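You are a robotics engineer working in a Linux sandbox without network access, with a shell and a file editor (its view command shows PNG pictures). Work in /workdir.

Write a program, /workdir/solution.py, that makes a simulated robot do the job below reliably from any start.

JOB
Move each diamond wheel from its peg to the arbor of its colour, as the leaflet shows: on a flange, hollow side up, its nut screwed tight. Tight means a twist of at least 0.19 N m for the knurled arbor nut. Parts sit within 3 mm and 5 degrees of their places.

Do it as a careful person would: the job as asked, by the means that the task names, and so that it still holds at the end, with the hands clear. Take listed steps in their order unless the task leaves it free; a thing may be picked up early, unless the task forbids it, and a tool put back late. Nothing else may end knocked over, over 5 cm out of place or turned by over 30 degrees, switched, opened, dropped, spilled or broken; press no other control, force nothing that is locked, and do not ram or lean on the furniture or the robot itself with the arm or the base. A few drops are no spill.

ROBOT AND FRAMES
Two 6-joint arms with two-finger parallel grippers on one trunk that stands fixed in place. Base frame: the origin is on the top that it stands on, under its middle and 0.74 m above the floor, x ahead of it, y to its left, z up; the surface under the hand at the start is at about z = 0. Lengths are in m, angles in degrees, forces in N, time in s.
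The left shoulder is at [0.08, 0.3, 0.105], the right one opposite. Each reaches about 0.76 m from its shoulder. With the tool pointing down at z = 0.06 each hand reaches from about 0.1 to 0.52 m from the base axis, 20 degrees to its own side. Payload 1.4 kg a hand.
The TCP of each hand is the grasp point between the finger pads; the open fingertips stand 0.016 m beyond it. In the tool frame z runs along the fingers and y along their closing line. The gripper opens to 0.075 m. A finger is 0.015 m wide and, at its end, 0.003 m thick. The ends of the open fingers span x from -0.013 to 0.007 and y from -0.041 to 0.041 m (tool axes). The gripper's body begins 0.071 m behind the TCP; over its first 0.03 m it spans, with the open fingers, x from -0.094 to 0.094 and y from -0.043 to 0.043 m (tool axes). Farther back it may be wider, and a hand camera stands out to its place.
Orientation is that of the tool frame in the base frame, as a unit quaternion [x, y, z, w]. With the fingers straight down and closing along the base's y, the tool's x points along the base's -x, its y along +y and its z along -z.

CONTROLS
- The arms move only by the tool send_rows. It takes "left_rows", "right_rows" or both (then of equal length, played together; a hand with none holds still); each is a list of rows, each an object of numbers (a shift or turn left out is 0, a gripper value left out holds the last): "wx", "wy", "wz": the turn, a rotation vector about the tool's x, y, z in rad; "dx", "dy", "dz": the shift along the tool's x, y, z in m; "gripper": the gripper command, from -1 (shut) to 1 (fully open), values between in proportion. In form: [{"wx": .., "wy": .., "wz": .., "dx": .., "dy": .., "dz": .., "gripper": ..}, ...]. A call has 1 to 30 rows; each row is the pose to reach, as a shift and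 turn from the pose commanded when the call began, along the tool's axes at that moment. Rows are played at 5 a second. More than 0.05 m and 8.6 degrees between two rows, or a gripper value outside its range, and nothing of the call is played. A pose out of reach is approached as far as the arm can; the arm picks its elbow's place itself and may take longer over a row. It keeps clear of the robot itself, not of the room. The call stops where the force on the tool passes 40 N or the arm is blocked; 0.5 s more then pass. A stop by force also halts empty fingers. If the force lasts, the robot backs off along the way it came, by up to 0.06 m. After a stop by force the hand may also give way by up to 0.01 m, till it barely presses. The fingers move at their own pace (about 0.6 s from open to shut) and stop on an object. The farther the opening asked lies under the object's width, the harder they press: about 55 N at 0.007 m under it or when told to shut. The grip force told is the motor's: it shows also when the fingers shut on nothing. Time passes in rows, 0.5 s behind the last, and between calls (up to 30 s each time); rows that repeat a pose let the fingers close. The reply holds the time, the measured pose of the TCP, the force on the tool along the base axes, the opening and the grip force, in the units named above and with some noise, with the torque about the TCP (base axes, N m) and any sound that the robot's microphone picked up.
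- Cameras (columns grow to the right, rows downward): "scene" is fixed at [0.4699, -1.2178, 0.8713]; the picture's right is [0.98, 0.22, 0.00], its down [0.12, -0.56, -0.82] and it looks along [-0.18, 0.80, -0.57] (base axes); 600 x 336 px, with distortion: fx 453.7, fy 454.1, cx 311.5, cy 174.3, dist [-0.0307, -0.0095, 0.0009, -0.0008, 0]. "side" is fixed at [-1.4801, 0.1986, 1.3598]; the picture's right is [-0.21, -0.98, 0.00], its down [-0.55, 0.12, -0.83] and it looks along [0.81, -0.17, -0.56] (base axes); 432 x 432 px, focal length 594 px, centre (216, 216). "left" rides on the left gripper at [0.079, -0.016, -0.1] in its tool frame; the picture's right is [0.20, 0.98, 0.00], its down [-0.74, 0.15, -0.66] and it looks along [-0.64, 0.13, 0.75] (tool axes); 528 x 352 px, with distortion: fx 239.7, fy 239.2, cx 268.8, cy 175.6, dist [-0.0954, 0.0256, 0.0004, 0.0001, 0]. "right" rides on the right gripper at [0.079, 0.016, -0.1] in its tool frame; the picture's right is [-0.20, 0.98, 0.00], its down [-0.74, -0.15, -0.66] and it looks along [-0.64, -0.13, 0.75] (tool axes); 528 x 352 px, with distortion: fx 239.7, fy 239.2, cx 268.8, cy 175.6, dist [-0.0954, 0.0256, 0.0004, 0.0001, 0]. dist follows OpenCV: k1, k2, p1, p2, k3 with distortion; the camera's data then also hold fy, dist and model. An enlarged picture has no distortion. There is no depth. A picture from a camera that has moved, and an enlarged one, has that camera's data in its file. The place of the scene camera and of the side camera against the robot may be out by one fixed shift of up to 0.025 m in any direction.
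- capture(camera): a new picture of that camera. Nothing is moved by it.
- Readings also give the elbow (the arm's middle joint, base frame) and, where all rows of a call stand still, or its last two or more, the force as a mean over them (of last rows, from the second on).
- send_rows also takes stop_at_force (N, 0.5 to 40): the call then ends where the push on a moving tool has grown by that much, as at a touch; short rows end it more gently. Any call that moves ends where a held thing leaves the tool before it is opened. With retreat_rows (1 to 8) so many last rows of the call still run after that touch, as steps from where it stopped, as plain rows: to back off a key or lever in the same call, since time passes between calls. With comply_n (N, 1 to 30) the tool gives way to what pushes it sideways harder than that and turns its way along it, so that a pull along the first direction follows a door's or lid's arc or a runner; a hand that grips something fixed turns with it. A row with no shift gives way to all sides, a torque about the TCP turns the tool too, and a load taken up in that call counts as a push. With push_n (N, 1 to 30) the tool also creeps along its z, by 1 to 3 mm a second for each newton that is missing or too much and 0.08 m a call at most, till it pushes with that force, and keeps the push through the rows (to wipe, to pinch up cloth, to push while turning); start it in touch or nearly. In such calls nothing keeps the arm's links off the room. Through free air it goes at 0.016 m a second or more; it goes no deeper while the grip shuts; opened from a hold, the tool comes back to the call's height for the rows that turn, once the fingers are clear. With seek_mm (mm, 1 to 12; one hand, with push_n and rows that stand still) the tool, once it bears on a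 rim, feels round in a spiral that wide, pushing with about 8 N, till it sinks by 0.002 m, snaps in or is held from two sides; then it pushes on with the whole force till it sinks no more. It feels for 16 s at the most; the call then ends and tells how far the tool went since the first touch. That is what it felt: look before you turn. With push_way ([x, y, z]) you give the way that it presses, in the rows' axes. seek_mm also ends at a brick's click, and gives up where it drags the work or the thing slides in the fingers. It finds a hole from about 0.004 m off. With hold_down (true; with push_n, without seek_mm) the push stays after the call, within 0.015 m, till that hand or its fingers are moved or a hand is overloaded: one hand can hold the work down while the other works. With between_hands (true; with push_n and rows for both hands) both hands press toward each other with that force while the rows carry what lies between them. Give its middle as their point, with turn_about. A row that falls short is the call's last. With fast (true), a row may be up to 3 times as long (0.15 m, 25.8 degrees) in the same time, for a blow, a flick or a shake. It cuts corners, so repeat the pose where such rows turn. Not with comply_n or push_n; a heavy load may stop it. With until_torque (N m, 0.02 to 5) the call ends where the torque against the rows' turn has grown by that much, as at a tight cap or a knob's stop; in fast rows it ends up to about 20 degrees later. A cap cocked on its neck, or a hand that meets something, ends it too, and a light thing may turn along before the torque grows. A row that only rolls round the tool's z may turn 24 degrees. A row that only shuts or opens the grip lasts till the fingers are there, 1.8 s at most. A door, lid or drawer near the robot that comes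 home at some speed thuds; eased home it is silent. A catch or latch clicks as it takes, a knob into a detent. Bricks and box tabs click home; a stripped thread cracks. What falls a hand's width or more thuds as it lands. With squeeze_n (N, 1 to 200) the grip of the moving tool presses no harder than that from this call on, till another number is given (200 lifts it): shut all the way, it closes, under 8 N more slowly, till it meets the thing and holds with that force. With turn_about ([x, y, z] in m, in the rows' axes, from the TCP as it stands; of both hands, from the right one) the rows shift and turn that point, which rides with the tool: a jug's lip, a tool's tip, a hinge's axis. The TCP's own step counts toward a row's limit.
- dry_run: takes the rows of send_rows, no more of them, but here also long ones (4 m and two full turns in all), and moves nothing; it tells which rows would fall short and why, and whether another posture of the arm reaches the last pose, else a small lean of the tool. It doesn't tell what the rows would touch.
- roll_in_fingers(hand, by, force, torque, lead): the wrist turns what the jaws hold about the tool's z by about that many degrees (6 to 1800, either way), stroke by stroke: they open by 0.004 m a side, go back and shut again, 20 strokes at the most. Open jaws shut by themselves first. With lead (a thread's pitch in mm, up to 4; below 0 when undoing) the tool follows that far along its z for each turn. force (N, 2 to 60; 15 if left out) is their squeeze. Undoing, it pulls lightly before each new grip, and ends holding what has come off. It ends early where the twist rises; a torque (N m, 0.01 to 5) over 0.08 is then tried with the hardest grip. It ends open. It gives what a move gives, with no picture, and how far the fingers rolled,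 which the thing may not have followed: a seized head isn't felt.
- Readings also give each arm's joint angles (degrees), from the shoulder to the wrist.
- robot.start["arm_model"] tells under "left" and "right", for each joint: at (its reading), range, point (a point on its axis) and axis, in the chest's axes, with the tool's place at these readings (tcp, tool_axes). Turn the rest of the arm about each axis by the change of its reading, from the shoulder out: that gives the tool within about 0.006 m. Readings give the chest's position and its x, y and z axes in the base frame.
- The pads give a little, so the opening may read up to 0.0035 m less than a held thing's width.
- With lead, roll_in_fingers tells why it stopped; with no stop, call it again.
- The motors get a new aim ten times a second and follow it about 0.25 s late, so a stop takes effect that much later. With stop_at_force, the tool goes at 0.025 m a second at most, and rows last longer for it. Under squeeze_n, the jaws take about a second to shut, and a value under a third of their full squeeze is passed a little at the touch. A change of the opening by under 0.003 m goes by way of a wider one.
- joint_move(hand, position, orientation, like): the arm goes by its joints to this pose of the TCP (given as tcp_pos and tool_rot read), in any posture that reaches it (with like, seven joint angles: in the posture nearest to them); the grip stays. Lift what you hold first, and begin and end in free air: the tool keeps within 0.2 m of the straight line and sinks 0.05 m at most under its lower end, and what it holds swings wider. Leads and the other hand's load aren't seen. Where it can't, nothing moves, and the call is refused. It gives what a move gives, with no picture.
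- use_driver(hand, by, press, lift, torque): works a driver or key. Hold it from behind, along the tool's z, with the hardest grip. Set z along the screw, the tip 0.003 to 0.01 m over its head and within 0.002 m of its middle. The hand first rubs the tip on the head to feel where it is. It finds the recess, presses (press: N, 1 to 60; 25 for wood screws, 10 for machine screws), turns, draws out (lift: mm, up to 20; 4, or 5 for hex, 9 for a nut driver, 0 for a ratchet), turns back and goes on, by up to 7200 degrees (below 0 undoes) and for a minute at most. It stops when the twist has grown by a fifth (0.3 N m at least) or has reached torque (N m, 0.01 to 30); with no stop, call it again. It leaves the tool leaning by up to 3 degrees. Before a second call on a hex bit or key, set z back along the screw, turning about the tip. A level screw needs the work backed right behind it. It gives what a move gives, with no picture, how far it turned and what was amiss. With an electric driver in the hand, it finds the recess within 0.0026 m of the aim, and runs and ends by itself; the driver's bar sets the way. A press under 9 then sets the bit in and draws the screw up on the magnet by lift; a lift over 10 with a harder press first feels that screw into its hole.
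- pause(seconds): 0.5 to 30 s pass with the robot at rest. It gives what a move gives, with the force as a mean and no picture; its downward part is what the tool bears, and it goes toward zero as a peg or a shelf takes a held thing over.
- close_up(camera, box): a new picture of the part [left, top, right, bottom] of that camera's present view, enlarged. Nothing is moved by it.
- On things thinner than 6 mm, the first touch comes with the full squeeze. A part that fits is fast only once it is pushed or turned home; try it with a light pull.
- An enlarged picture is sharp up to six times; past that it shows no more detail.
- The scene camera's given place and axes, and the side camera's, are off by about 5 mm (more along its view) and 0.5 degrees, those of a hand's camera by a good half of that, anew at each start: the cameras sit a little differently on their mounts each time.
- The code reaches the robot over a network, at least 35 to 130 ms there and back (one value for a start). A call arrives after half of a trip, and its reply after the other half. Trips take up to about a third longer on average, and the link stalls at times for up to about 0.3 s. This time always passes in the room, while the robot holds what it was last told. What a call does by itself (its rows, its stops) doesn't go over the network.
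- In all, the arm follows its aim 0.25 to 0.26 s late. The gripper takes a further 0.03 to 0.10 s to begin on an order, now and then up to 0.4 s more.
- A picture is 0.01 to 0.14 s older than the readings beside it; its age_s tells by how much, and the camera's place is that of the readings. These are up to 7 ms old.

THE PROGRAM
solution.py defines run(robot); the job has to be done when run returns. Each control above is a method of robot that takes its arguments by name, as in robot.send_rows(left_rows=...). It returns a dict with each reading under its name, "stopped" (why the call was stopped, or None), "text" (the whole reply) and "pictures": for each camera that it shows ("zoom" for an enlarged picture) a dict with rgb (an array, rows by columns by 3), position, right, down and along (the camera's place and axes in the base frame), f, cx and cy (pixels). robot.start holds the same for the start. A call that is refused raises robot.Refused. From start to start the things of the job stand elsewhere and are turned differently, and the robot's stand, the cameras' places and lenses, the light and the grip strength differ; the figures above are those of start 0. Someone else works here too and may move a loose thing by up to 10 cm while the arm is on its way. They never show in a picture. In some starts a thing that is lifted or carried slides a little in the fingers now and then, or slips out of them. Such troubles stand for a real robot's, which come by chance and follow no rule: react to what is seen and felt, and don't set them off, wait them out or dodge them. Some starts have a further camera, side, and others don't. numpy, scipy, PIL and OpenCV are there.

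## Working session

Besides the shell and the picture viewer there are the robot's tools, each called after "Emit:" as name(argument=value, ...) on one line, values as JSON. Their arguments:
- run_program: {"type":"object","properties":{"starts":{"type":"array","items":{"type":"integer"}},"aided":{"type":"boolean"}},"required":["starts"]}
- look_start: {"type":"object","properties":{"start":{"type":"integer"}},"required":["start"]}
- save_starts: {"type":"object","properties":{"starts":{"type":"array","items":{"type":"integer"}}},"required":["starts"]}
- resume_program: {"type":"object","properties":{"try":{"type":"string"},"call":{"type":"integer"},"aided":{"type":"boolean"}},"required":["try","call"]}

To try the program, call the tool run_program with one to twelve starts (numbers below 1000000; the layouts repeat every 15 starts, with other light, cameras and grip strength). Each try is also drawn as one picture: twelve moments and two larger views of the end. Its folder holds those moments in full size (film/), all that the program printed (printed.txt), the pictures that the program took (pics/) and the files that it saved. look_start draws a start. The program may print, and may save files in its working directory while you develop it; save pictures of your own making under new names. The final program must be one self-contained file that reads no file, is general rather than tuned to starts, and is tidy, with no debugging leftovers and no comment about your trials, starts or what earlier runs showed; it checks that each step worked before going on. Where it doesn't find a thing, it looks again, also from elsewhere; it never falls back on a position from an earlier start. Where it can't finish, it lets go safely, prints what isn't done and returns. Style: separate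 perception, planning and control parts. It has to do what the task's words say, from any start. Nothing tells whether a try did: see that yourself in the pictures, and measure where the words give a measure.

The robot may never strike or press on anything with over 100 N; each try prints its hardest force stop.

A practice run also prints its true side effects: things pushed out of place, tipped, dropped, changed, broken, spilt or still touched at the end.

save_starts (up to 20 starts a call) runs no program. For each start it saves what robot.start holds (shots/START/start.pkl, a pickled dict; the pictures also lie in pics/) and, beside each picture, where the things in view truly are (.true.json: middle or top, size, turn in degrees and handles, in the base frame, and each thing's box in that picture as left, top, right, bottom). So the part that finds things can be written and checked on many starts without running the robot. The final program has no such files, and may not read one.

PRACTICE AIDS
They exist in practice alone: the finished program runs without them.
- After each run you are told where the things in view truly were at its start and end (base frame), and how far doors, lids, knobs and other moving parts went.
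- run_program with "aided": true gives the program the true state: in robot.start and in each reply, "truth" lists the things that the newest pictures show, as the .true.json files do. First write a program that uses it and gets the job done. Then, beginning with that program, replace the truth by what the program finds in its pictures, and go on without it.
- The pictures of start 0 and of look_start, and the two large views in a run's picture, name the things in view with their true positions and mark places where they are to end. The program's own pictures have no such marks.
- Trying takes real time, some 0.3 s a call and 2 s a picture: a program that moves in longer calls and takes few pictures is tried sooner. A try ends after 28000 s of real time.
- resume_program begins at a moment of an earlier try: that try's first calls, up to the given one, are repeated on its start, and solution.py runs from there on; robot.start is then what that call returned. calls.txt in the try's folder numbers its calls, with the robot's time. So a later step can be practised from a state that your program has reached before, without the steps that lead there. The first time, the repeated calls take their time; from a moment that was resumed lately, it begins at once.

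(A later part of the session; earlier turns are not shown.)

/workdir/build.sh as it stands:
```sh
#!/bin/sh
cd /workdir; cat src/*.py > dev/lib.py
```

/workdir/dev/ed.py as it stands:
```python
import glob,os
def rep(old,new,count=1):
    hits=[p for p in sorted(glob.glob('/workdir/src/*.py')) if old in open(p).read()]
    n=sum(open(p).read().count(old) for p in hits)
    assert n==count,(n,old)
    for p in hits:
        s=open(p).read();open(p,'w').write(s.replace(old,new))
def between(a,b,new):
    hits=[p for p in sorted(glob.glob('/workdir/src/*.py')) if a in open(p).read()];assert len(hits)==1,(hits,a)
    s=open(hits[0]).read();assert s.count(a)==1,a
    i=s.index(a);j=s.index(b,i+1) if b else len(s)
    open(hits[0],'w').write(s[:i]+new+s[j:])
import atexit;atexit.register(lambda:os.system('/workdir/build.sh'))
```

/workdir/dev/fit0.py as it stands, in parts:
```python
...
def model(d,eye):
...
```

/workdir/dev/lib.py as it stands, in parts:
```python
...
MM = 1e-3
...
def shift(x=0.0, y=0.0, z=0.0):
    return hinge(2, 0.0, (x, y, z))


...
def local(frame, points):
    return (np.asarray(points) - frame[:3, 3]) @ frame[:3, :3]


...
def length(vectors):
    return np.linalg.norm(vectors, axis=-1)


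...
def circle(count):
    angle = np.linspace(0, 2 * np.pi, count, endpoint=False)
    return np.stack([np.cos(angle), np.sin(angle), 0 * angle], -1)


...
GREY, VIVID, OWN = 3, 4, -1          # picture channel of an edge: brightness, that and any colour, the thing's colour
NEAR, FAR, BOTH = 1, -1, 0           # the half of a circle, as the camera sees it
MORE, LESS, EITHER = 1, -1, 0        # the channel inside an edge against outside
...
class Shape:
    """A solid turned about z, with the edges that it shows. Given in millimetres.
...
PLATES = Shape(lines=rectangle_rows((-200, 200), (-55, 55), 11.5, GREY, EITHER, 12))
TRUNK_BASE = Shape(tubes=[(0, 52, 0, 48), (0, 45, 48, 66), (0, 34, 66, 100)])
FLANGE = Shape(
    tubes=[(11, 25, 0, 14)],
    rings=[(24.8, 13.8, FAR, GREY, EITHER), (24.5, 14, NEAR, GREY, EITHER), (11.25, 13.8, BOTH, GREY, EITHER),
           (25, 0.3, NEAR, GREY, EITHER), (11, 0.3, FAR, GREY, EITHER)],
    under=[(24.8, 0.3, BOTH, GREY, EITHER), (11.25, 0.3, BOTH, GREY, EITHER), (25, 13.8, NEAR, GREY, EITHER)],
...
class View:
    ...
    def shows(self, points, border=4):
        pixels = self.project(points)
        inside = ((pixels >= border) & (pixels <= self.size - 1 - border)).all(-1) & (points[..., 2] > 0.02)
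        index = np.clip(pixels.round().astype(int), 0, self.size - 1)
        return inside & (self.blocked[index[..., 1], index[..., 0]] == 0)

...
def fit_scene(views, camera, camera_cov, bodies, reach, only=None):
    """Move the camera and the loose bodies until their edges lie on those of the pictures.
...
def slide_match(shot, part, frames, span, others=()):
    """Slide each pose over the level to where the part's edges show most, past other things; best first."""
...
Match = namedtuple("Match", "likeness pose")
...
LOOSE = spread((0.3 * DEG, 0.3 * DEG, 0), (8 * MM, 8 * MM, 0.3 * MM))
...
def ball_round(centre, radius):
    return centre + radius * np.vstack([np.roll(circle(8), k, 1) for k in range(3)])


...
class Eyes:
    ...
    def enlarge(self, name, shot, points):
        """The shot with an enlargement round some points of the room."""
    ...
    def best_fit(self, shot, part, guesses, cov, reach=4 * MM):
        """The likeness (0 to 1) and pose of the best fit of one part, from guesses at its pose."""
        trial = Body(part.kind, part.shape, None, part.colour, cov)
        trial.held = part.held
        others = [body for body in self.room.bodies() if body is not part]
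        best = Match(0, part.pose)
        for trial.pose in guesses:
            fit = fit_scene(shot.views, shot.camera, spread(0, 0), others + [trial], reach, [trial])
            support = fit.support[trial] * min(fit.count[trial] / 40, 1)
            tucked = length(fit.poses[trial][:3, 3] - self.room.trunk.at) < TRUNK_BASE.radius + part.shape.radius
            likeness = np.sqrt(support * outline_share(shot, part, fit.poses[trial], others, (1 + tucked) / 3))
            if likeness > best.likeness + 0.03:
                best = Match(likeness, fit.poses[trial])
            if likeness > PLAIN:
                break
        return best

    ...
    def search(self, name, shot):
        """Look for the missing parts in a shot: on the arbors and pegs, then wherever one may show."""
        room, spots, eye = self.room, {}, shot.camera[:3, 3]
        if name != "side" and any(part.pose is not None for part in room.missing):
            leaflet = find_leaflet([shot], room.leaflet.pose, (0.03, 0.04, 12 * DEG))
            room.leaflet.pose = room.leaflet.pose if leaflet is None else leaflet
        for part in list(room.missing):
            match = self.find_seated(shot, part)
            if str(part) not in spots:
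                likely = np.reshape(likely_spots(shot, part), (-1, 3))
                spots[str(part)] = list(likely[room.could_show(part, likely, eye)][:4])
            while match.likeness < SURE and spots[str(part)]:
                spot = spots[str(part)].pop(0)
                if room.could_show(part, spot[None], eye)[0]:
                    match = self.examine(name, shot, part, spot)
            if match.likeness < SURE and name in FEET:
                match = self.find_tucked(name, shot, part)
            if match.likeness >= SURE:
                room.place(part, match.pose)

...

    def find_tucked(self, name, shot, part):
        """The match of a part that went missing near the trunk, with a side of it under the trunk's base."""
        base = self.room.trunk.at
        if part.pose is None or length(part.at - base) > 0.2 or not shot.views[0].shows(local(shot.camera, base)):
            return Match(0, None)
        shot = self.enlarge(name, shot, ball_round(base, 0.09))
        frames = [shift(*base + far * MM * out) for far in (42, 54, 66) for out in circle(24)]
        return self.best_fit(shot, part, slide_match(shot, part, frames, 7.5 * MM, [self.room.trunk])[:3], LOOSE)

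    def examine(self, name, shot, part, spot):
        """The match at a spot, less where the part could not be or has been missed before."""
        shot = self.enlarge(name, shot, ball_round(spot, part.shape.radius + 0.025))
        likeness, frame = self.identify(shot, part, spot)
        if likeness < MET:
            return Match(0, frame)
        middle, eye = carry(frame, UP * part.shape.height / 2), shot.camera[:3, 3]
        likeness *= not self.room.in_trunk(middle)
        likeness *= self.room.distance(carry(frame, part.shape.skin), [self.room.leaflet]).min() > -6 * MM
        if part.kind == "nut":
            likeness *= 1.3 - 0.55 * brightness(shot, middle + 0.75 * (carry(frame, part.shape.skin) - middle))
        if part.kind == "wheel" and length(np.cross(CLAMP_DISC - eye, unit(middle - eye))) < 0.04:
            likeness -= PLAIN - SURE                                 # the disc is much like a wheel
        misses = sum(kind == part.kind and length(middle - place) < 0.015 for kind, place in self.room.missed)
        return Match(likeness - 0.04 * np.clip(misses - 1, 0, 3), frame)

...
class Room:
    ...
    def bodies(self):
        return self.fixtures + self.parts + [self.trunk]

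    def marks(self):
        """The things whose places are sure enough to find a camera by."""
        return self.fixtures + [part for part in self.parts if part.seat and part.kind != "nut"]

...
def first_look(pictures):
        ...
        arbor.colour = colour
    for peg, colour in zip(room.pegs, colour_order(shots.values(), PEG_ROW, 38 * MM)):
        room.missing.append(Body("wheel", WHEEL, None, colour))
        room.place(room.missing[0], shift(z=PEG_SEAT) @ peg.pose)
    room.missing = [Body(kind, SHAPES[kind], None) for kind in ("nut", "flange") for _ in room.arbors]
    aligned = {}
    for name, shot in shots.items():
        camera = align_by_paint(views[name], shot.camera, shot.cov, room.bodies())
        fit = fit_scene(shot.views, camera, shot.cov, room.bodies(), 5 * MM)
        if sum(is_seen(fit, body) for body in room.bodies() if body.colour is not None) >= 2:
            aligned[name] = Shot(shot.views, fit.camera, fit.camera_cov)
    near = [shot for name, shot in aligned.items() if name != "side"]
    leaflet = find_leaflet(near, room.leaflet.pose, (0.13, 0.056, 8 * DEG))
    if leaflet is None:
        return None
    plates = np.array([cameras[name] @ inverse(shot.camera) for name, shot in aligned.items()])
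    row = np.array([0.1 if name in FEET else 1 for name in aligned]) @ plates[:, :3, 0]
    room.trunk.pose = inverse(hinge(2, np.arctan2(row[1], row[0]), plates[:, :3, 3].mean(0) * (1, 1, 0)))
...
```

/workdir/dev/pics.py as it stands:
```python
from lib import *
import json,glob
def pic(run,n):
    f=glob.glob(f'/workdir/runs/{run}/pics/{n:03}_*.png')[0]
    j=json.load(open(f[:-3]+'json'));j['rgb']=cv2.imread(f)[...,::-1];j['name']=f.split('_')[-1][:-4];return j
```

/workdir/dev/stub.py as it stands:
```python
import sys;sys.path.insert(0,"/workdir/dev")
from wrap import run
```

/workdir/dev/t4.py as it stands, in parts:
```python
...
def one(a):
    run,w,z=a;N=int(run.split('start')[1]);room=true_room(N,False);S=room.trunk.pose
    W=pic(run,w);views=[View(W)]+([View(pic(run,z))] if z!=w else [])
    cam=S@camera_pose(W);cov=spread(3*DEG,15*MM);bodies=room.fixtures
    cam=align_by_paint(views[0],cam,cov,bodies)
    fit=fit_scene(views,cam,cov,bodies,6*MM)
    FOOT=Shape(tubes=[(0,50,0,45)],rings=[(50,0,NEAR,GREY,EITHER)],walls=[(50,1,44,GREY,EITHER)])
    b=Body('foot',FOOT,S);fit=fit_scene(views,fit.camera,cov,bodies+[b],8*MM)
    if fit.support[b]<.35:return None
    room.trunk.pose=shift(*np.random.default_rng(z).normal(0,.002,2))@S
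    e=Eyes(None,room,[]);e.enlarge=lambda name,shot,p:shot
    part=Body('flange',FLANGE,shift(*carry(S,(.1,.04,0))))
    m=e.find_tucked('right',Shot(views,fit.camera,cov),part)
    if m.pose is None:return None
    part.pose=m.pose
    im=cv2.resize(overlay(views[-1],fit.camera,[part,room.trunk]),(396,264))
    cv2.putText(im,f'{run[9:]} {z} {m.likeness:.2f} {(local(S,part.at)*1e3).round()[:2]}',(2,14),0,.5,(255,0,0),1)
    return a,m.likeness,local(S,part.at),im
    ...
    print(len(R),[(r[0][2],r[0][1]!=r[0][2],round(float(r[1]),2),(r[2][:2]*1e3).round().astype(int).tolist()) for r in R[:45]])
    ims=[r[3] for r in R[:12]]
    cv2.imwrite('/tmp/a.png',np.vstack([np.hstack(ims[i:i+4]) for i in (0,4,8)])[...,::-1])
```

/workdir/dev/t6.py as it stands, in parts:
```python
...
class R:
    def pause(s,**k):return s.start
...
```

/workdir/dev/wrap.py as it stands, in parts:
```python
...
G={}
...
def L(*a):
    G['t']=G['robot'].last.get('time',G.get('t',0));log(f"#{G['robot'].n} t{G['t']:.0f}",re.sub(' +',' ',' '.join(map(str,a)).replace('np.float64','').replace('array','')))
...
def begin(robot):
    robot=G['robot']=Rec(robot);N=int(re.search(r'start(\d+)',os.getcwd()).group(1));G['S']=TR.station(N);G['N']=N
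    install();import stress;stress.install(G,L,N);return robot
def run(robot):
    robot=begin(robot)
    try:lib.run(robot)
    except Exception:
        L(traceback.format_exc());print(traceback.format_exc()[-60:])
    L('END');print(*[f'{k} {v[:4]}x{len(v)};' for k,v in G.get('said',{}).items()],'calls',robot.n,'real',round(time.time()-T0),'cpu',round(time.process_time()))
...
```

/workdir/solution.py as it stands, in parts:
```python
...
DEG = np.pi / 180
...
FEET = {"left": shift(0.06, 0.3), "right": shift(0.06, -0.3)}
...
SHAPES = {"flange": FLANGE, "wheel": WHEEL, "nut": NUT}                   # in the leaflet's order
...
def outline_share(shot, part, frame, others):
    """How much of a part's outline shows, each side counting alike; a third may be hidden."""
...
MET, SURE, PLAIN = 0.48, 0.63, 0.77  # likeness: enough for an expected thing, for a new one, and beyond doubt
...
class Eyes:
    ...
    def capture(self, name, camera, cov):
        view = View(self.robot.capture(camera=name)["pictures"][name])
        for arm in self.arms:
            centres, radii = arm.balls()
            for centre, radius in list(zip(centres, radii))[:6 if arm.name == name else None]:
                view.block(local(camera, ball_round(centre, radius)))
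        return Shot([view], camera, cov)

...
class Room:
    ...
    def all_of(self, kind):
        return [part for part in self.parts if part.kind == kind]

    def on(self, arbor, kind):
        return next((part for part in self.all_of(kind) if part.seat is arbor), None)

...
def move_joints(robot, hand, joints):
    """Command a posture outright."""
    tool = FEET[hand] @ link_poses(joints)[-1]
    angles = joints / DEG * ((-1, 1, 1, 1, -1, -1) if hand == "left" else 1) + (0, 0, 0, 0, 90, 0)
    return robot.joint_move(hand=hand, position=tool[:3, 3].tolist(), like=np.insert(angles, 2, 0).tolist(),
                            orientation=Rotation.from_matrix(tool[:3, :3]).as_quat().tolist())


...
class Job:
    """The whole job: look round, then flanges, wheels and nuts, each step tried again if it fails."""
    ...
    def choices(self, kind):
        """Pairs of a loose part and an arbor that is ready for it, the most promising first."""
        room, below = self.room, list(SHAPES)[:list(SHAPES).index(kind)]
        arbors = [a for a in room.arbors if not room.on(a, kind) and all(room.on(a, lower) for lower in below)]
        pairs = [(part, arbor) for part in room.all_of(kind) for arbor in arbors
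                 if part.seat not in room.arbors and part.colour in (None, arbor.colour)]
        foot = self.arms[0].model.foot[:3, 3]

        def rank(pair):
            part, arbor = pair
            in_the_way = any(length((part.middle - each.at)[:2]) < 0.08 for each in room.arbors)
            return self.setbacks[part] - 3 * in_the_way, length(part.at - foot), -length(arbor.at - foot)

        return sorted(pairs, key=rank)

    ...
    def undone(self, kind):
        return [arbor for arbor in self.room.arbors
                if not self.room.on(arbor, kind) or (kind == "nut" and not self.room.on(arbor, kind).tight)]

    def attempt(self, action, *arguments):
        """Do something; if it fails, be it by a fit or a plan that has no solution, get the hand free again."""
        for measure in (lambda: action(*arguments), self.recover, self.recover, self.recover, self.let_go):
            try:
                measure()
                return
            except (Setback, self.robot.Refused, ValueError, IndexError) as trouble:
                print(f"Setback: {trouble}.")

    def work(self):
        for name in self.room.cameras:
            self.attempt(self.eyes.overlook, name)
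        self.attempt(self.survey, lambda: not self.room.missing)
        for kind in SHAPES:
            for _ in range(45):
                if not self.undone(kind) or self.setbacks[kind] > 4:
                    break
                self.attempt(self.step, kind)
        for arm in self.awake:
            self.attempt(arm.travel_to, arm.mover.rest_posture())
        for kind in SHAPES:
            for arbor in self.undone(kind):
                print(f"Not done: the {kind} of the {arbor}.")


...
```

View /tmp/a.png

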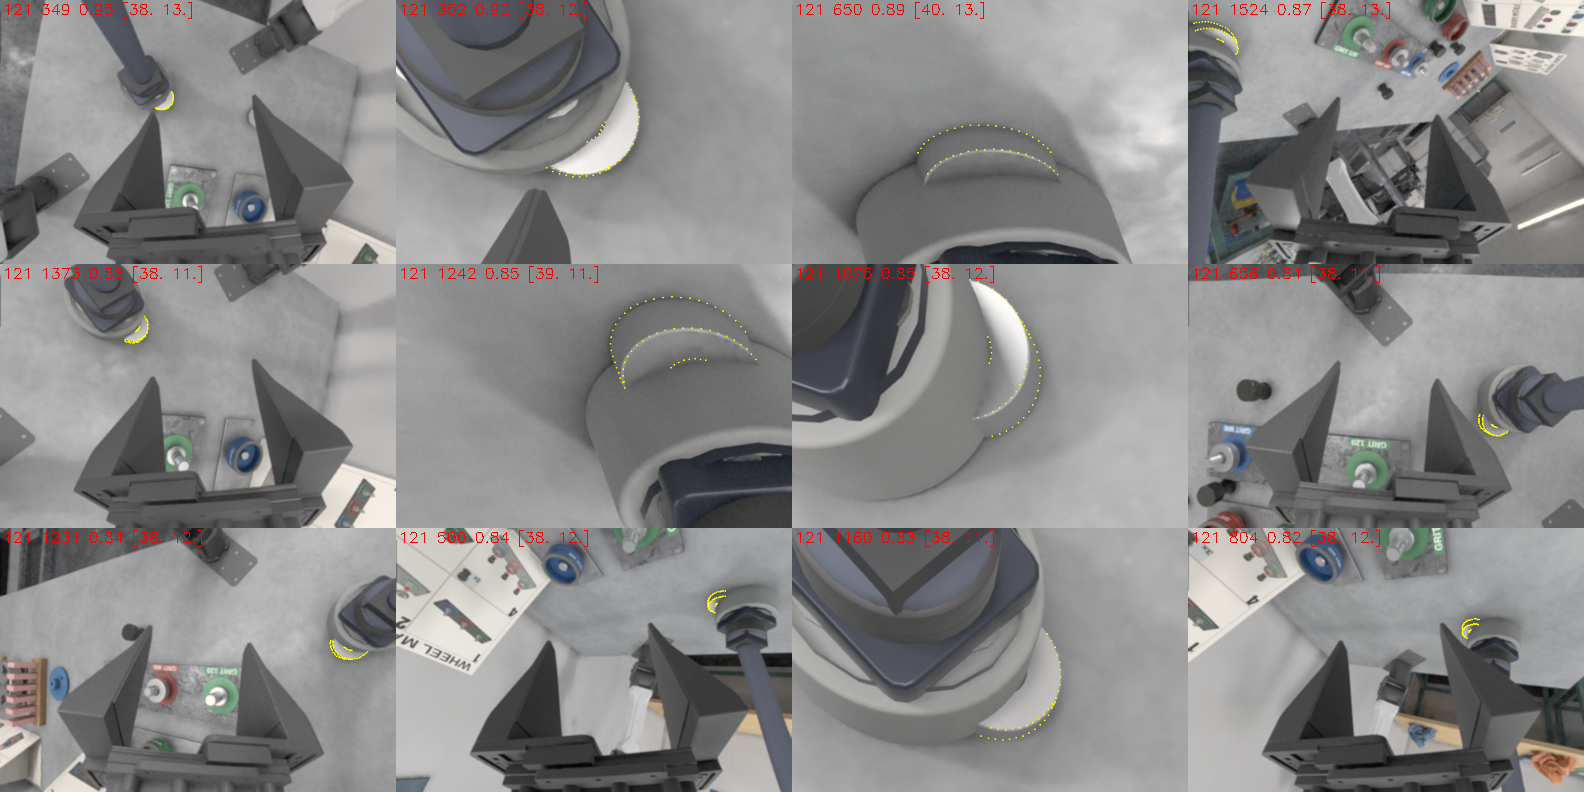

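```bash
cd /workdir/dev && sed -i 's/ims=\[r\[3\] for r in R\[:12\]\]/ims=[r[3] for r in R if r[0][1]!=r[0][2]][:8]+[r[3] for r in R if r[0][1]==r[0][2]][:4]/' t4.py && time OMP_NUM_THREADS=1 python t4.py '02[4578]_*' '029_start12[02-9]' '029_start13*'
```

```text
139
71 [(99, False, 0.8, [34, 51]), (240, False, 0.64, [34, -15]), (926, False, 0.64, [-69, -3]), (278, False, 0.59, [29, 67]), (620, False, 0.57, [13, 38]), (234, False, 0.56, [29, -22]), (201, False, 0.56, [-51, -10]), (186, False, 0.56, [32, -11]), (202, False, 0.55, [-51, -10]), (48, False, 0.55, [33, 2]), (71, False, 0.54, [3, -31]), (166, False, 0.52, [12, 41]), (351, False, 0.52, [37, -3]), (180, False, 0.52, [10, 41]), (624, True, 0.52, [15, 34]), (377, False, 0.51, [33, -9]), (625, True, 0.5, [11, 37]), (58, False, 0.5, [4, -32]), (225, False, 0.49, [32, 11]), (59, False, 0.49, [10, 64]), (70, False, 0.49, [3, -31]), (116, False, 0.49, [32, -8]), (59, False, 0.49, [3, -32]), (771, False, 0.49, [34, -1]), (73, True, 0.47, [34, 5]), (139, False, 0.46, [22, -30]), (662, True, 0.45, [42, 11]), (466, False, 0.45, [34, -8]), (47, False, 0.45, [11, -37]), (314, False, 0.45, [-4, 36]), (279, True, 0.45, [3, 39]), (139, False, 0.45, [32, -12]), (342, False, 0.44, [-10, 30]), (246, False, 0.44, [34, 9]), (60, False, 0.44, [10, 64]), (159, False, 0.43, [15, 45]), (156, False, 0.43, [-2, 44]), (417, False, 0.42, [35, -6]), (761, False, 0.42, [-23, -53]), (61, False, 0.4, [15, 71]), (211, False, 0.4, [30, 9]), (119, False, 0.39, [36, 8]), (91, False, 0.39, [31, 0]), (244, False, 0.38, [34, 9]), (192, False, 0.38, [32, -10])]Traceback (most recent call last):
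  File "/workdir/dev/t4.py", line 43, in <module>
    cv2.imwrite('/tmp/a.png',np.vstack([np.hstack(ims[i:i+4]) for i in (0,4,8)])[...,::-1])
                             ~~~~~~~~~^^^^^^^^^^^^^^^^^^^^^^^^^^^^^^^^^^^^^^^^^^
    return _nx.concatenate(arrs, 0, dtype=dtype, casting=casting)
           ~~~~~~~~~~~~~~~^^^^^^^^^^^^^^^^^^^^^^^^^^^^^^^^^^^^^^^
ValueError: all the input array dimensions except for the concatenation axis must match exactly, but along dimension 1, the array at index 0 has size 1584 and the array at index 2 has size 792

real	0m41.302s
user	1m13.835s
sys	0m1.458s
```

View /tmp/a.png

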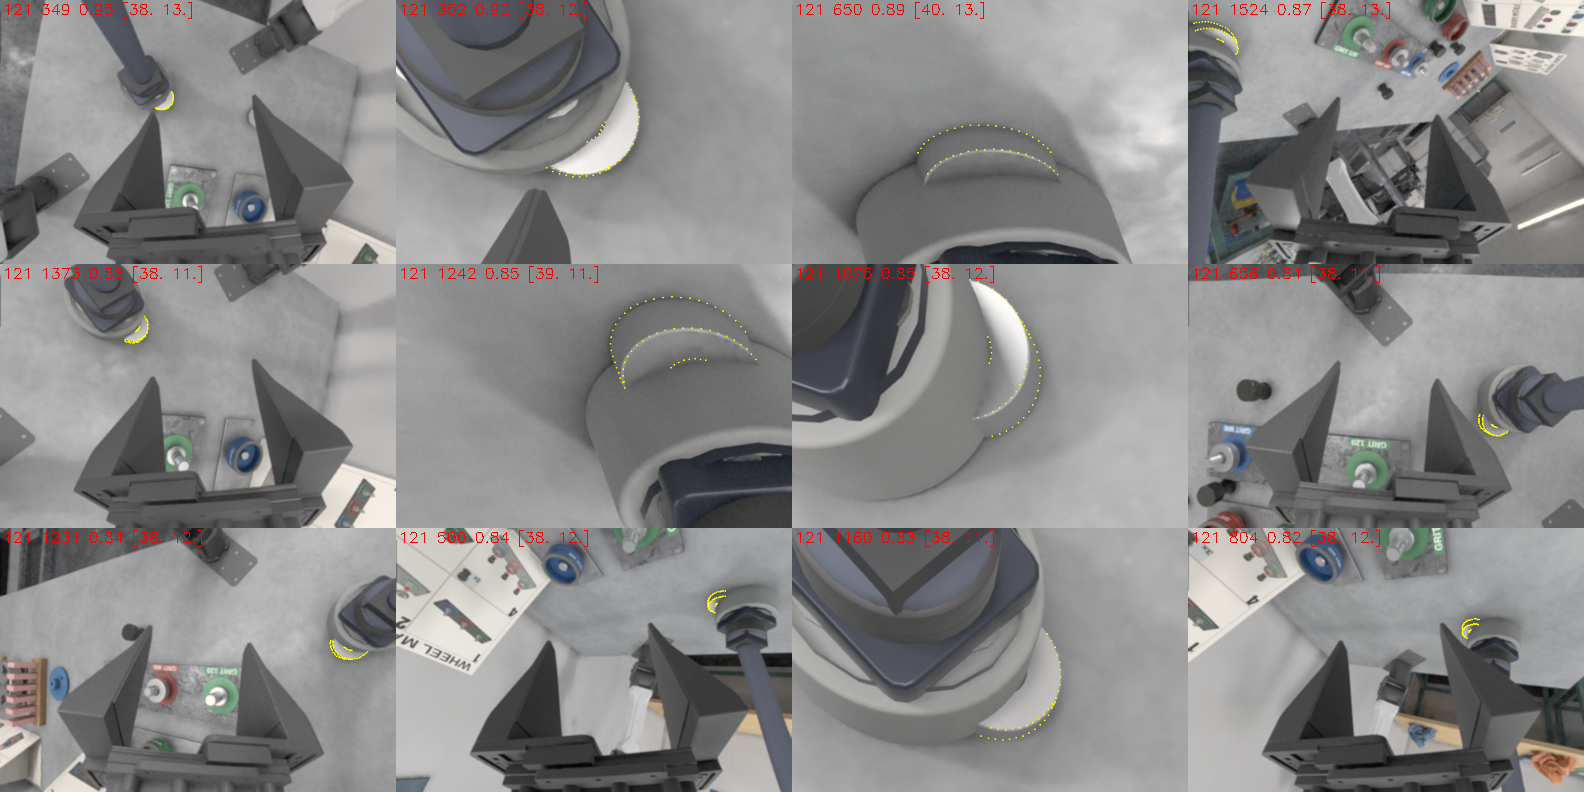

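```bash
cd /workdir/dev && python - <<'P'
from ed import *
rep('''TRUNK_BASE = Shape(tubes=[(0, 52, 0, 48), (0, 45, 48, 66), (0, 34, 66, 100)])
''','''TRUNK_BASE = Shape(
    tubes=[(0, 50.5, 0, 48), (0, 45, 48, 66), (0, 34, 66, 100)],
    rings=[(50, 0, NEAR, GREY, EITHER)],
    walls=[(50, 1, 44, GREY, EITHER)])
''')
rep('''        fit = fit_scene(shot.views, camera, shot.cov, room.bodies(), 5 * MM)
''','''        fit = fit_scene(shot.views, camera, shot.cov, room.bodies(), 5 * MM, room.marks())
''')
between('''    def find_tucked(self''','''    def examine(self''','''    def find_tucked(self, name, shot, part):
        """The match of a part that went missing near the trunk, with a side of it under the trunk's base."""
        trunk, base = self.room.trunk, self.room.trunk.at
        if part.pose is None or length(part.at - base) > 0.2 or not shot.views[0].shows(local(shot.camera, base)):
            return Match(0, None)
        shot = self.enlarge(name, shot, ball_round(base, 0.09))
        shot = shot._replace(camera=fit_scene(shot.views, shot.camera, LOOSE, [trunk], 10 * MM).camera)
        frames = [shift(*base + far * MM * out) for far in (42, 54, 66) for out in circle(24)]
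        return self.best_fit(shot, part, slide_match(shot, part, frames, 7.5 * MM, [trunk])[:3], LOOSE)

''')
P
sed -i 's/normal(0,.002,2)/normal(0,.005,2)/; s/ims=\[r\[3\] for r in R if r\[0\]\[1\]!=.*/ims=([r[3] for r in R if r[0][1]!=r[0][2]][:4]+[r[3] for r in R if r[0][1]==r[0][2]])[:12]/' t4.py; export OMP_NUM_THREADS=1; python t4.py 029_start121; python t4.py '02[4578]_*' '029_start12[02-9]' '029_start13*'
```

```text
60
36 [(349, False, 0.97, [38, 12]), (352, True, 0.89, [34, 5]), (1160, True, 0.87, [40, 10]), (1376, True, 0.86, [44, 9]), (1373, False, 0.86, [35, 9]), (656, False, 0.85, [35, 7]), (500, False, 0.83, [38, 6]), (1242, True, 0.82, [40, 4]), (53, False, 0.82, [33, 14]), (1075, True, 0.82, [37, 7]), (1155, False, 0.82, [38, 7]), (1575, True, 0.82, [35, 7]), (1086, False, 0.81, [40, 6]), (503, True, 0.81, [33, 3]), (650, True, 0.81, [50, 15]), (1573, False, 0.79, [41, 5]), (804, False, 0.79, [39, 6]), (1524, False, 0.78, [40, 17]), (1436, False, 0.77, [34, 18]), (146, False, 0.77, [37, 12]), (272, True, 0.77, [43, 22]), (1231, False, 0.77, [41, 5]), (1316, True, 0.76, [39, 13]), (154, False, 0.75, [40, 6]), (459, False, 0.75, [32, 9]), (464, False, 0.74, [45, 11]), (1240, True, 0.72, [34, 10]), (631, False, 0.7, [45, 16]), (1239, False, 0.69, [34, 3]), (1141, False, 0.67, [38, 16]), (648, False, 0.67, [45, 17]), (270, False, 0.57, [54, 12]), (1071, False, 0.54, [-31, -20]), (651, True, 0.5, [59, 1]), (1380, False, 0.4, [34, -13]), (1429, False, 0.37, [41, -2])]
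139
72 [(99, False, 0.79, [34, 49]), (139, False, 0.72, [-12, 72]), (240, False, 0.69, [34, -19]), (234, False, 0.64, [38, -11]), (926, False, 0.63, [-61, -1]), (186, False, 0.63, [34, -4]), (625, True, 0.62, [6, 38]), (279, True, 0.6, [-1, 33]), (278, False, 0.59, [28, 67]), (624, True, 0.55, [34, -3]), (351, False, 0.53, [38, -4]), (180, False, 0.53, [9, 38]), (620, False, 0.53, [17, 39]), (166, False, 0.51, [11, 48]), (159, False, 0.51, [-20, 48]), (97, False, 0.48, [35, 6]), (202, False, 0.47, [20, 35]), (62, False, 0.46, [-26, 74]), (662, True, 0.46, [64, 13]), (61, False, 0.45, [-21, 73]), (48, False, 0.45, [48, -3]), (342, False, 0.45, [-1, 33]), (59, False, 0.45, [13, 73]), (466, False, 0.45, [35, -13]), (202, False, 0.44, [38, -9]), (771, False, 0.44, [32, 9]), (201, False, 0.44, [21, 34]), (47, False, 0.43, [39, -1]), (60, False, 0.43, [6, 66]), (189, False, 0.42, [33, 11]), (377, False, 0.42, [34, -18]), (313, False, 0.42, [24, -23]), (762, True, 0.41, [-61, 10]), (761, False, 0.4, [-67, 14]), (230, False, 0.39, [32, -10]), (777, False, 0.39, [1, 35]), (206, False, 0.39, [38, -2]), (73, True, 0.38, [35, 13]), (156, False, 0.38, [49, 6]), (225, False, 0.38, [11, -53]), (246, False, 0.37, [38, 25]), (201, False, 0.37, [40, -14]), (445, False, 0.37, [42, 1]), (314, False, 0.37, [-25, 39]), (139, False, 0.36, [22, -28])]
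```

View /tmp/a.png

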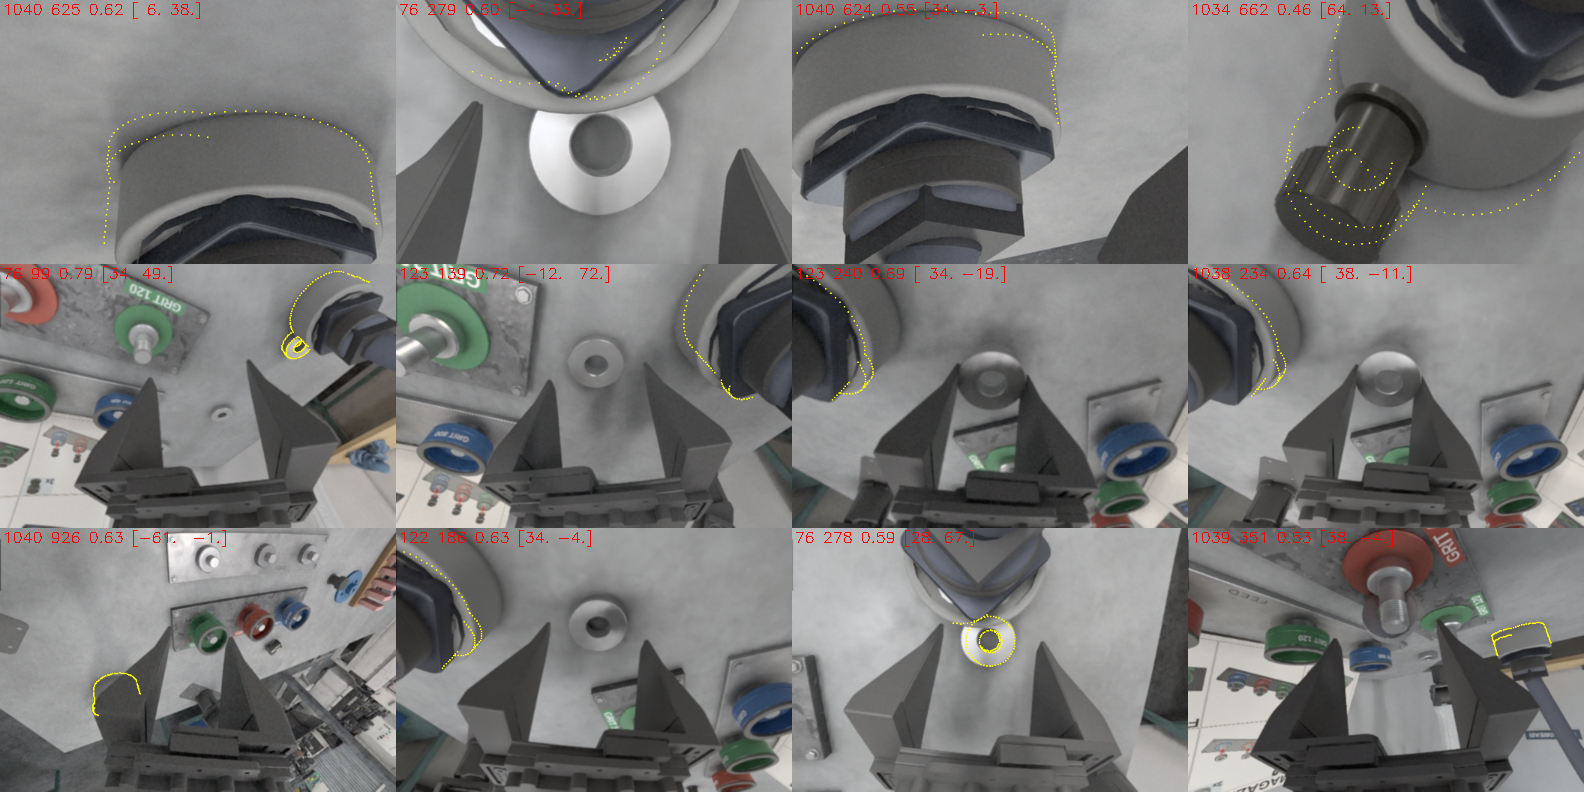

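```bash
cd /workdir/dev && python - <<'P'
from ed import *
rep('''            tucked = length(fit.poses[trial][:3, 3] - self.room.trunk.at) < TRUNK_BASE.radius + part.shape.radius
            likeness = np.sqrt(support * outline_share(shot, part, fit.poses[trial], others, (1 + tucked) / 3))
''','''            tucked = length(fit.poses[trial][:3, 3] - self.room.trunk.at) < TRUNK_BASE.radius + 8 * MM
            hidden, doubt = (2 / 3, 0.08) if tucked else (1 / 3, 0)
            likeness = np.sqrt(support * outline_share(shot, part, fit.poses[trial], others, hidden)) - doubt
''')
rep('''        room, below = self.room, list(SHAPES)[:list(SHAPES).index(kind)]
        arbors = [a for a in room.arbors if not room.on(a, kind) and all(room.on(a, lower) for lower in below)]
        pairs = [(part, arbor) for part in room.all_of(kind) for arbor in arbors
                 if part.seat not in room.arbors and part.colour in (None, arbor.colour)]
        foot = self.arms[0].model.foot[:3, 3]
''','''        room, foot = self.room, self.arms[0].model.foot[:3, 3]
        pairs = [(part, arbor) for part in room.all_of(kind) for arbor in self.awaiting(kind)
                 if part.seat not in room.arbors and part.colour in (None, arbor.colour) and not room.on(arbor, kind)]
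''')
rep('''    def attempt(self, action''','''    def awaiting(self, kind):
        """The arbors on which that kind of part is the next thing to do."""
        below = list(SHAPES)[:list(SHAPES).index(kind)]
        return [arbor for arbor in self.undone(kind) if all(self.room.on(arbor, lower) for lower in below)]

    def attempt(self, action''')
rep("if not self.undone(kind) or self.setbacks[kind] > 4:","if not self.awaiting(kind) or self.setbacks[kind] > 4:")
P
grep -n "\.stand\b" *.py | grep -v "^lib0" | cut -c1-80; cd ..; cp dev/stub.py solution.py
```

```text
c1.py:8:print(arm.name,'foot',arm.model.foot[:3,3]*1e3,'stand',job.room.stand[:3
c3.py:11:    print(arm.name,len(P),np.percentile(m.clearance(P,h),(10,50,90,100)
c5.py:9:        print(d['n'],s,P[:3,3],d['spot'],room.could_show(part,d['spot'][
fl.py:8:    g=gap(inverse(room.stand),inverse(t.stand));l=gap(room.leaflet.pose,
mkdisc.py:35:            out.append(dict(run=run,n=n,kind=kind,colour=next((i fo
mknut.py:35:            out.append(dict(run=run,n=n,kind=kind,colour=next((i for
q1.py:6:    out={'room':m.room.distance(c)-r,'trunk':trunk_distance(local(m.room
q1.py:12:    print(arm.name,[a.model.foot[:3,3]*1e3 for a in job.arms],job.room.
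replay.py:23:      parts=[(p.kind,p.pose,p.colour) for p in e.room.parts],stand=
replay2.py:25:      parts=[(p.kind,p.pose,p.colour) for p in e.room.parts if p i
t1.py:12:    print([round(fit.support[b],2) for b in bodies],local(room.stand,fi
t1.py:14:    b=Body('foot',FOOT,room.stand)
t3.py:7:    e=(S@job.room.stand)[:2,3]*1e3
t5.py:17:        part.pose=shift(*carry(room.stand,(x,y,0)))
t6.py:26:    return (99 if tr is None else tr.pick.cost),f'{seed} L{N} {part} {n
t7.py:4:    job,room,part,arbor,N=setup(seed);out=f'{seed} {part} {1e3*local(roo
t8.py:4:    job,room,part,arbor,N=setup(seed);out=f'{seed} {part} {1e3*local(roo
t8.py:12:            T={'room':(np.minimum(m.room.distance(c,[part]),c[...,2]+.0
```

Emit:
run_program(starts=[121,76], aided=true)

```text
start 121: the program ran to its end; ended at 982 s after 493 calls; force stops 0; side effects: none; picture: runs/031_start121/film.png
truly, at the start (base frame, m): backing flange middle [0.102, 0.039, 0.007], turned -13.0 degrees; green diamond wheel middle [0.449, -0.053, 0.038], turned -45.0 degrees; backing flange middle [0.378, 0.241, 0.007], turned -52.0 degrees; red diamond wheel middle [0.541, -0.145, 0.038], turned -45.0 degrees; backing flange middle [0.195, 0.177, 0.007], turned -77.0 degrees; blue diamond wheel middle [0.357, 0.039, 0.038], turned -45.0 degrees; knurled arbor nut middle [0.509, -0.216, 0.022], turned 140.0 degrees; knurled arbor nut middle [0.622, -0.262, 0.022], turned 162.0 degrees; knurled arbor nut middle [0.318, -0.301, 0.022], turned 102.0 degrees; clamp disc middle [0.679, -0.445, 0.013], turned -5.0 degrees; wheel magazine leaflet middle [0.603, 0.018, 0.133], turned -47.0 degrees; grinding segment middle [0.758, -0.55, 0.049], turned 45.0 degrees
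truly, at the end (base frame, m): backing flange middle [0.438, -0.248, 0.035], turned 24.0 degrees; green diamond wheel middle [0.254, -0.064, 0.056], turned -5.0 degrees; backing flange middle [0.255, -0.063, 0.035], turned 171.0 degrees; red diamond wheel middle [0.347, -0.155, 0.056], turned -44.0 degrees; backing flange middle [0.347, -0.156, 0.035], turned -21.0 degrees; blue diamond wheel middle [0.438, -0.248, 0.056], turned -69.0 degrees; knurled arbor nut middle [0.438, -0.247, 0.072], turned 87.0 degrees; knurled arbor nut middle [0.255, -0.064, 0.072], turned -130.0 degrees; knurled arbor nut middle [0.346, -0.156, 0.072], turned 139.0 degrees
the held thing left the tool [233]x1; calls 493 real 814 cpu 73

start 76: the program ran to its end; ended at 933 s after 509 calls; force stops 0; side effects: none; picture: runs/031_start76/film.png
truly, at the start (base frame, m): backing flange middle [0.102, 0.039, 0.007], turned -13.0 degrees; green diamond wheel middle [0.449, -0.053, 0.038], turned -45.0 degrees; backing flange middle [0.378, 0.241, 0.007], turned -52.0 degrees; red diamond wheel middle [0.541, -0.145, 0.038], turned -45.0 degrees; backing flange middle [0.195, 0.177, 0.007], turned -77.0 degrees; blue diamond wheel middle [0.357, 0.039, 0.038], turned -45.0 degrees; knurled arbor nut middle [0.509, -0.216, 0.022], turned 140.0 degrees; knurled arbor nut middle [0.622, -0.262, 0.022], turned 162.0 degrees; knurled arbor nut middle [0.318, -0.301, 0.022], turned 102.0 degrees; clamp disc middle [0.679, -0.445, 0.013], turned -5.0 degrees; wheel magazine leaflet middle [0.603, 0.018, 0.133], turned -47.0 degrees
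truly, at the end (base frame, m): backing flange middle [0.438, -0.247, 0.035], turned -111.0 degrees; green diamond wheel middle [0.255, -0.063, 0.056], turned -2.0 degrees; backing flange middle [0.255, -0.064, 0.035], turned -178.0 degrees; red diamond wheel middle [0.347, -0.155, 0.056], turned -34.0 degrees; backing flange middle [0.347, -0.156, 0.035], turned -33.0 degrees; blue diamond wheel middle [0.438, -0.247, 0.056], turned -73.0 degrees; knurled arbor nut middle [0.438, -0.247, 0.072], turned 80.0 degrees; knurled arbor nut middle [0.255, -0.064, 0.072], turned -130.0 degrees; knurled arbor nut middle [0.346, -0.156, 0.072], turned 139.0 degrees
calls 509 real 794 cpu 61
```

```bash
cd /workdir; ./br 031_start121 40 130 | head -40; echo; ./br 031_start76 40 300 'LOAD|==' | head -30
```

```text
#41 PLAN flange [-311.8 -35.5 -0 ] -> blue arbor 'right', 0.22, 0.0, 75.0, [ 76, 17, 101, 59, -3, 83], [130, 0, 28]
#46 MEASURE flange True 0.83 [-311 -34.5 1.4] lean 0.09 ts [ 0.6 -0.8 -1.4] tilt 0
#50 jaws 0.0 49.0
#56 LOAD flange True 0.76 [133.8 0.2 79.7] slip [ 0.57 -0.72 0 ] [ 0.3 0.4 -0.2] lean 1.41 ts [ 0.1 -0.1 1.3] tilt 1
#59 LOAD flange True 0.79 [129 1.2 74.6] slip [0.47 0.33 0 ] [ 0.2 -0 -0.2] lean 0.27 ts [0.5 0.3 0.4] tilt 2
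#68 MEASURE flange True 0.91 [129.7 -0.3 28 ] lean 0.02 seat blue arbor ts [ 0.4 -0.3 -0 ] tilt 0
#68 PLAN flange [-343.1 129 0 ] -> red arbor 'right', 0.41, -5.0, 75.0, [ 68, 49, 51, 76, -8, 104], [ 0, 0, 28]
#73 MEASURE flange True 0.83 [-340.6 127.9 -1.4] lean 0.13 ts [-1.6 0.2 1.4] tilt 0
#78 jaws 0.0 48.3
#83 LOAD flange True 0.85 [-0.9 -0.1 75.7] slip [-0.03 -0.72 -0 ] [ 2.3 0.2 -0.1] lean 0.22 ts [0.3 0.1 0.3] tilt 1
#86 LOAD flange True 0.86 [ 1.8 4 74.5] slip [ 0 -0.07 0 ] [ 0 -0 -0] lean 1.07 ts [-0.4 -0.3 0.5] tilt 2
#95 MEASURE flange True 0.81 [ 0.2 0.2 28 ] lean 0.0 seat red arbor ts [ 0.5 -0.2 0 ] tilt 0
#95 PLAN flange [-259.2 305.1 0 ] -> green arbor 'left', 1.56, 0.0, 75.0, [ -6, 21, 97, 62, -0, -43], [-280, -20, 0]
#103 fingers True [-0 0.09 0.02 -1.27 -1.05 -1.01] [ 1.1 1.3 -0.6]
#108 fingers True [ 0.01 1.12 0.15 -2.29 0.69 -1.35] [ 1 1.2 -0.2]
#113 fingers True [ 0.01 1.06 0.16 -2.24 0.67 -1.31] [ 1.8 1 -0.2]
#117 PLAN flange [-259.2 305.1 0 ] -> green arbor 'left', 1.55, 0.0, 75.0, [ -6, 23, 95, 64, -0, -41], [-280, -20, 0]
#122 MEASURE flange True 0.79 [-261 301.6 0.7] lean 0.1 ts [ 2.9 1.1 -0.7] tilt 0
#126 jaws 0.0 49.3

#40 ident flange [-198 160 7] 0.36 [-197.5, 159.4, -0 ], 0.0 ts [-144.8 -31.4 0 ] tilt 0
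#41 ident flange [-82 76 7] 0.39 [-74, 43, -0], 0.0 ts [-236.5 -78.4 0 ] tilt 0
#42 ident flange [88 78 7] 0.47 [105.3, 84.1, -0 ], 0.0 ts [-363.4 218.6 0 ] tilt 0
#43 ident flange [100 136 7] 0.48 [ 62.5, 119.9, 8 ], 0.0 ts [-320.6 182.8 -8 ] tilt 0
#45 ident flange [246 112 7] 0.44 [251.1, 113.2, 0 ], 0.0 ts [-509.2 189.4 -0 ] tilt 0
#46 ident flange [ 60 -134 7] 0.35 [ 61.3, -125.8, 0 ], 0.0 ts [-371.7 90.5 -0 ] tilt 0
#47 ident flange [90 76 7] 0.46 [104.5, 86.7, 0 ], 0.0 ts [-362.6 216 -0 ] tilt 0
#48 ident flange [140 74 7] 0.5 [139.2, 77.7, 0 ], 0.0 ts [-397.3 225 -0 ] tilt 0
#50 ident flange [246 110 7] 0.37 [245.8, 112.8, -0 ], 0.0 ts [-503.9 189.9 0 ] tilt 0
#51 ident flange [-198 160 7] 0.36 [-197.1, 158.9, -0 ], 0.0 ts [-145.2 -30.9 0 ] tilt 0
#52 ident flange [140 74 7] 0.48 [138.9, 77.4, 0 ], 0.0 ts [-397 225.3 -0 ] tilt 0
#53 ident flange [-82 76 7] 0.39 [-73 , 43.8, -0 ], 0.0 ts [-237.4 -79.1 0 ] tilt 0
#61 ident flange [-258 304 7] 0.85 [-258.8, 305.7, 0 ], 0.0 ts [ 0.7 -3 -0 ] tilt 0
#63 fingers True [-0.01 0.21 0.07 0.81 1.4 0.57] [ 0.1 2.3 -2.1]
#68 fingers True [0.01 0.95 0.23 0.89 1.85 1.38] [ 0 2.2 -1.6]
#73 fingers True [0.01 0.99 0.11 1.12 1.74 1.47] [ 0.3 2.5 -2.1]
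#76 PLAN flange [-312 -35.2 -0 ] -> blue arbor 'right', 0.03, 0.0, 75.0, [82, 26, 88, 63, -3, 6], [130, 0, 28]
#81 ident flange [-312 -35.2 7 ] 0.77 [-311.2, -35.2, -0 ], 0.0 ts [ 0.7 -0.1 0 ] tilt 0
#81 MEASURE flange True 0.77 [-311.4 -34.8 -0.8] lean 0.09 ts [ 0.9 -0.5 0.8] tilt 0
#84 jaws 0.0 49.0
#101 MEASURE flange True 0.85 [129.8 -0.3 28.2] lean 0.07 seat blue arbor ts [-0.4 0.3 -0.2] tilt 0
#101 PLAN flange [-343.2 129.7 0 ] -> red arbor 'right', 0.41, -5.0, 75.0, [ 68, 49, 51, 76, -7, 104], [ 0, 0, 28]
#106 MEASURE flange True 0.82 [-342.4 127.2 -0.8] lean 0.1 ts [0.2 0.8 0.8] tilt 0
#113 jaws 0.0 48.6
#129 MEASURE flange True 0.85 [ 0.2 0.1 28.1] lean 0.03 seat red arbor ts [ 0.5 -0 -0.1] tilt 0
#129 PLAN flange [-258.8 305.7 0 ] -> green arbor 'left', 1.54, 0.0, 75.0, [ -5, 25, 91, 64, -0, -35], [-280, -20, 0]
#137 fingers True [ 0.01 -0.01 -0.06 -1.23 -0.59 -0.49] [-1.1 1.4 1.7]
#142 fingers True [ 0.01 1.32 0.09 -2.5 0.65 -0.87] [-1.1 1.4 2.4]
#147 fingers True [ 0.01 1.24 0.24 -2.55 0.85 -0.81] [-0.9 1.4 2 ]
#150 PLAN flange [-258.8 305.7 0 ] -> green arbor 'left', 1.54, 0.0, 75.0, [ -6, 23, 94, 64, -0, -35], [-280, -20, 0]
```

```bash
cd /workdir/dev && python - <<'P'
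from ed import *
rep('''        """The match of a part that went missing near the trunk, with a side of it under the trunk's base."""
        trunk, base = self.room.trunk, self.room.trunk.at
        if part.pose is None or length(part.at - base) > 0.2 or not shot.views[0].shows(local(shot.camera, base)):
            return Match(0, None)
        shot = self.enlarge(name, shot, ball_round(base, 0.09))
''','''        """The match of a flange that has a side under the trunk's base."""
        trunk = self.room.trunk
        if not shot.views[0].shows(local(shot.camera, trunk.at)):
            return Match(0, None)
        shot = self.enlarge(name, shot, ball_round(trunk.at, 0.09))
''')
rep("shift(*base + far * MM * out)","shift(*trunk.at + far * MM * out)")
rep("if match.likeness < SURE and name in FEET:",'if match.likeness < SURE and name in FEET and part.kind == "flange":')
P
cat >> wrap.py <<'P'
def afresh(robot,kinds=('flange',),names=('scene','left','right')):
    """Start the whole program anew from a resumed moment."""
    robot=begin(robot)
    for h in FEET:
        try:move_joints(robot,h,np.array((0,-20,85,82,0,0))*DEG)
        except robot.Refused:pass
    st=dict(robot.pause(seconds=.5));st['pictures']={n:robot.capture(camera=n)['pictures'][n] for n in names};robot.start=st
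    aw=Job.awaiting;Job.awaiting=lambda s,k:aw(s,k) if k in kinds else []
    try:lib.run(robot)
    except Exception:
        L(traceback.format_exc());print(traceback.format_exc()[-300:])
    L('END');print(*[f'{k} {v[:4]}x{len(v)};' for k,v in G.get('said',{}).items()],'calls',robot.n)
P
printf 'import sys;sys.path.insert(0,"/workdir/dev")\nfrom wrap import afresh as run\n' > ../solution.py
```

```text
(no output)
```

Emit:
resume_program(try="029_start121", call=58, aided=true)

```text
start 121: the program ran to its end; ended at 1698 s after 894 calls; force stops 0; side effects: none; picture: runs/032_start121/film.png
truly, at the start (base frame, m): backing flange middle [0.102, 0.039, 0.007], turned -13.0 degrees; green diamond wheel middle [0.449, -0.053, 0.038], turned -45.0 degrees; backing flange middle [0.378, 0.241, 0.007], turned -52.0 degrees; red diamond wheel middle [0.541, -0.145, 0.038], turned -45.0 degrees; backing flange middle [0.195, 0.177, 0.007], turned -77.0 degrees; blue diamond wheel middle [0.357, 0.039, 0.038], turned -45.0 degrees; knurled arbor nut middle [0.509, -0.216, 0.022], turned 140.0 degrees; knurled arbor nut middle [0.622, -0.262, 0.022], turned 162.0 degrees; knurled arbor nut middle [0.318, -0.301, 0.022], turned 102.0 degrees; clamp disc middle [0.679, -0.445, 0.013], turned -5.0 degrees; wheel magazine leaflet middle [0.603, 0.018, 0.133], turned -47.0 degrees; grinding segment middle [0.758, -0.55, 0.049], turned 45.0 degrees
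truly, at the end (base frame, m): backing flange middle [0.038, 0.012, 0.007], turned -9.0 degrees; green diamond wheel middle [0.449, -0.053, 0.038], turned -45.0 degrees; backing flange middle [0.346, -0.156, 0.035], turned 135.0 degrees; red diamond wheel middle [0.541, -0.145, 0.038], turned -45.0 degrees; backing flange middle [0.438, -0.247, 0.035], turned -144.0 degrees; blue diamond wheel middle [0.357, 0.039, 0.038], turned -45.0 degrees; knurled arbor nut middle [0.509, -0.216, 0.022], turned 140.0 degrees; knurled arbor nut middle [0.622, -0.262, 0.022], turned 162.0 degrees; knurled arbor nut middle [0.318, -0.301, 0.022], turned 102.0 degrees
the left arm finds no free way. [155, 348, 814, 888]x4; no flange can be brought to its arbor. [525]x1; the fingers did not close on the flange. [679]x1; Not done: the flange of the green arbor. [894]x1; Not done: the wheel of the green arbor. [894]x1; Not done: the wheel of the red arbor. [894]x1; Not done: the wheel of the blue arbor. [894]x1; Not done: the nut of the green arbor. [894]x1; Not done: the nut of the red arbor. [894]x1; Not done: the nut of the blue arbor. [894]x1; calls 894
```

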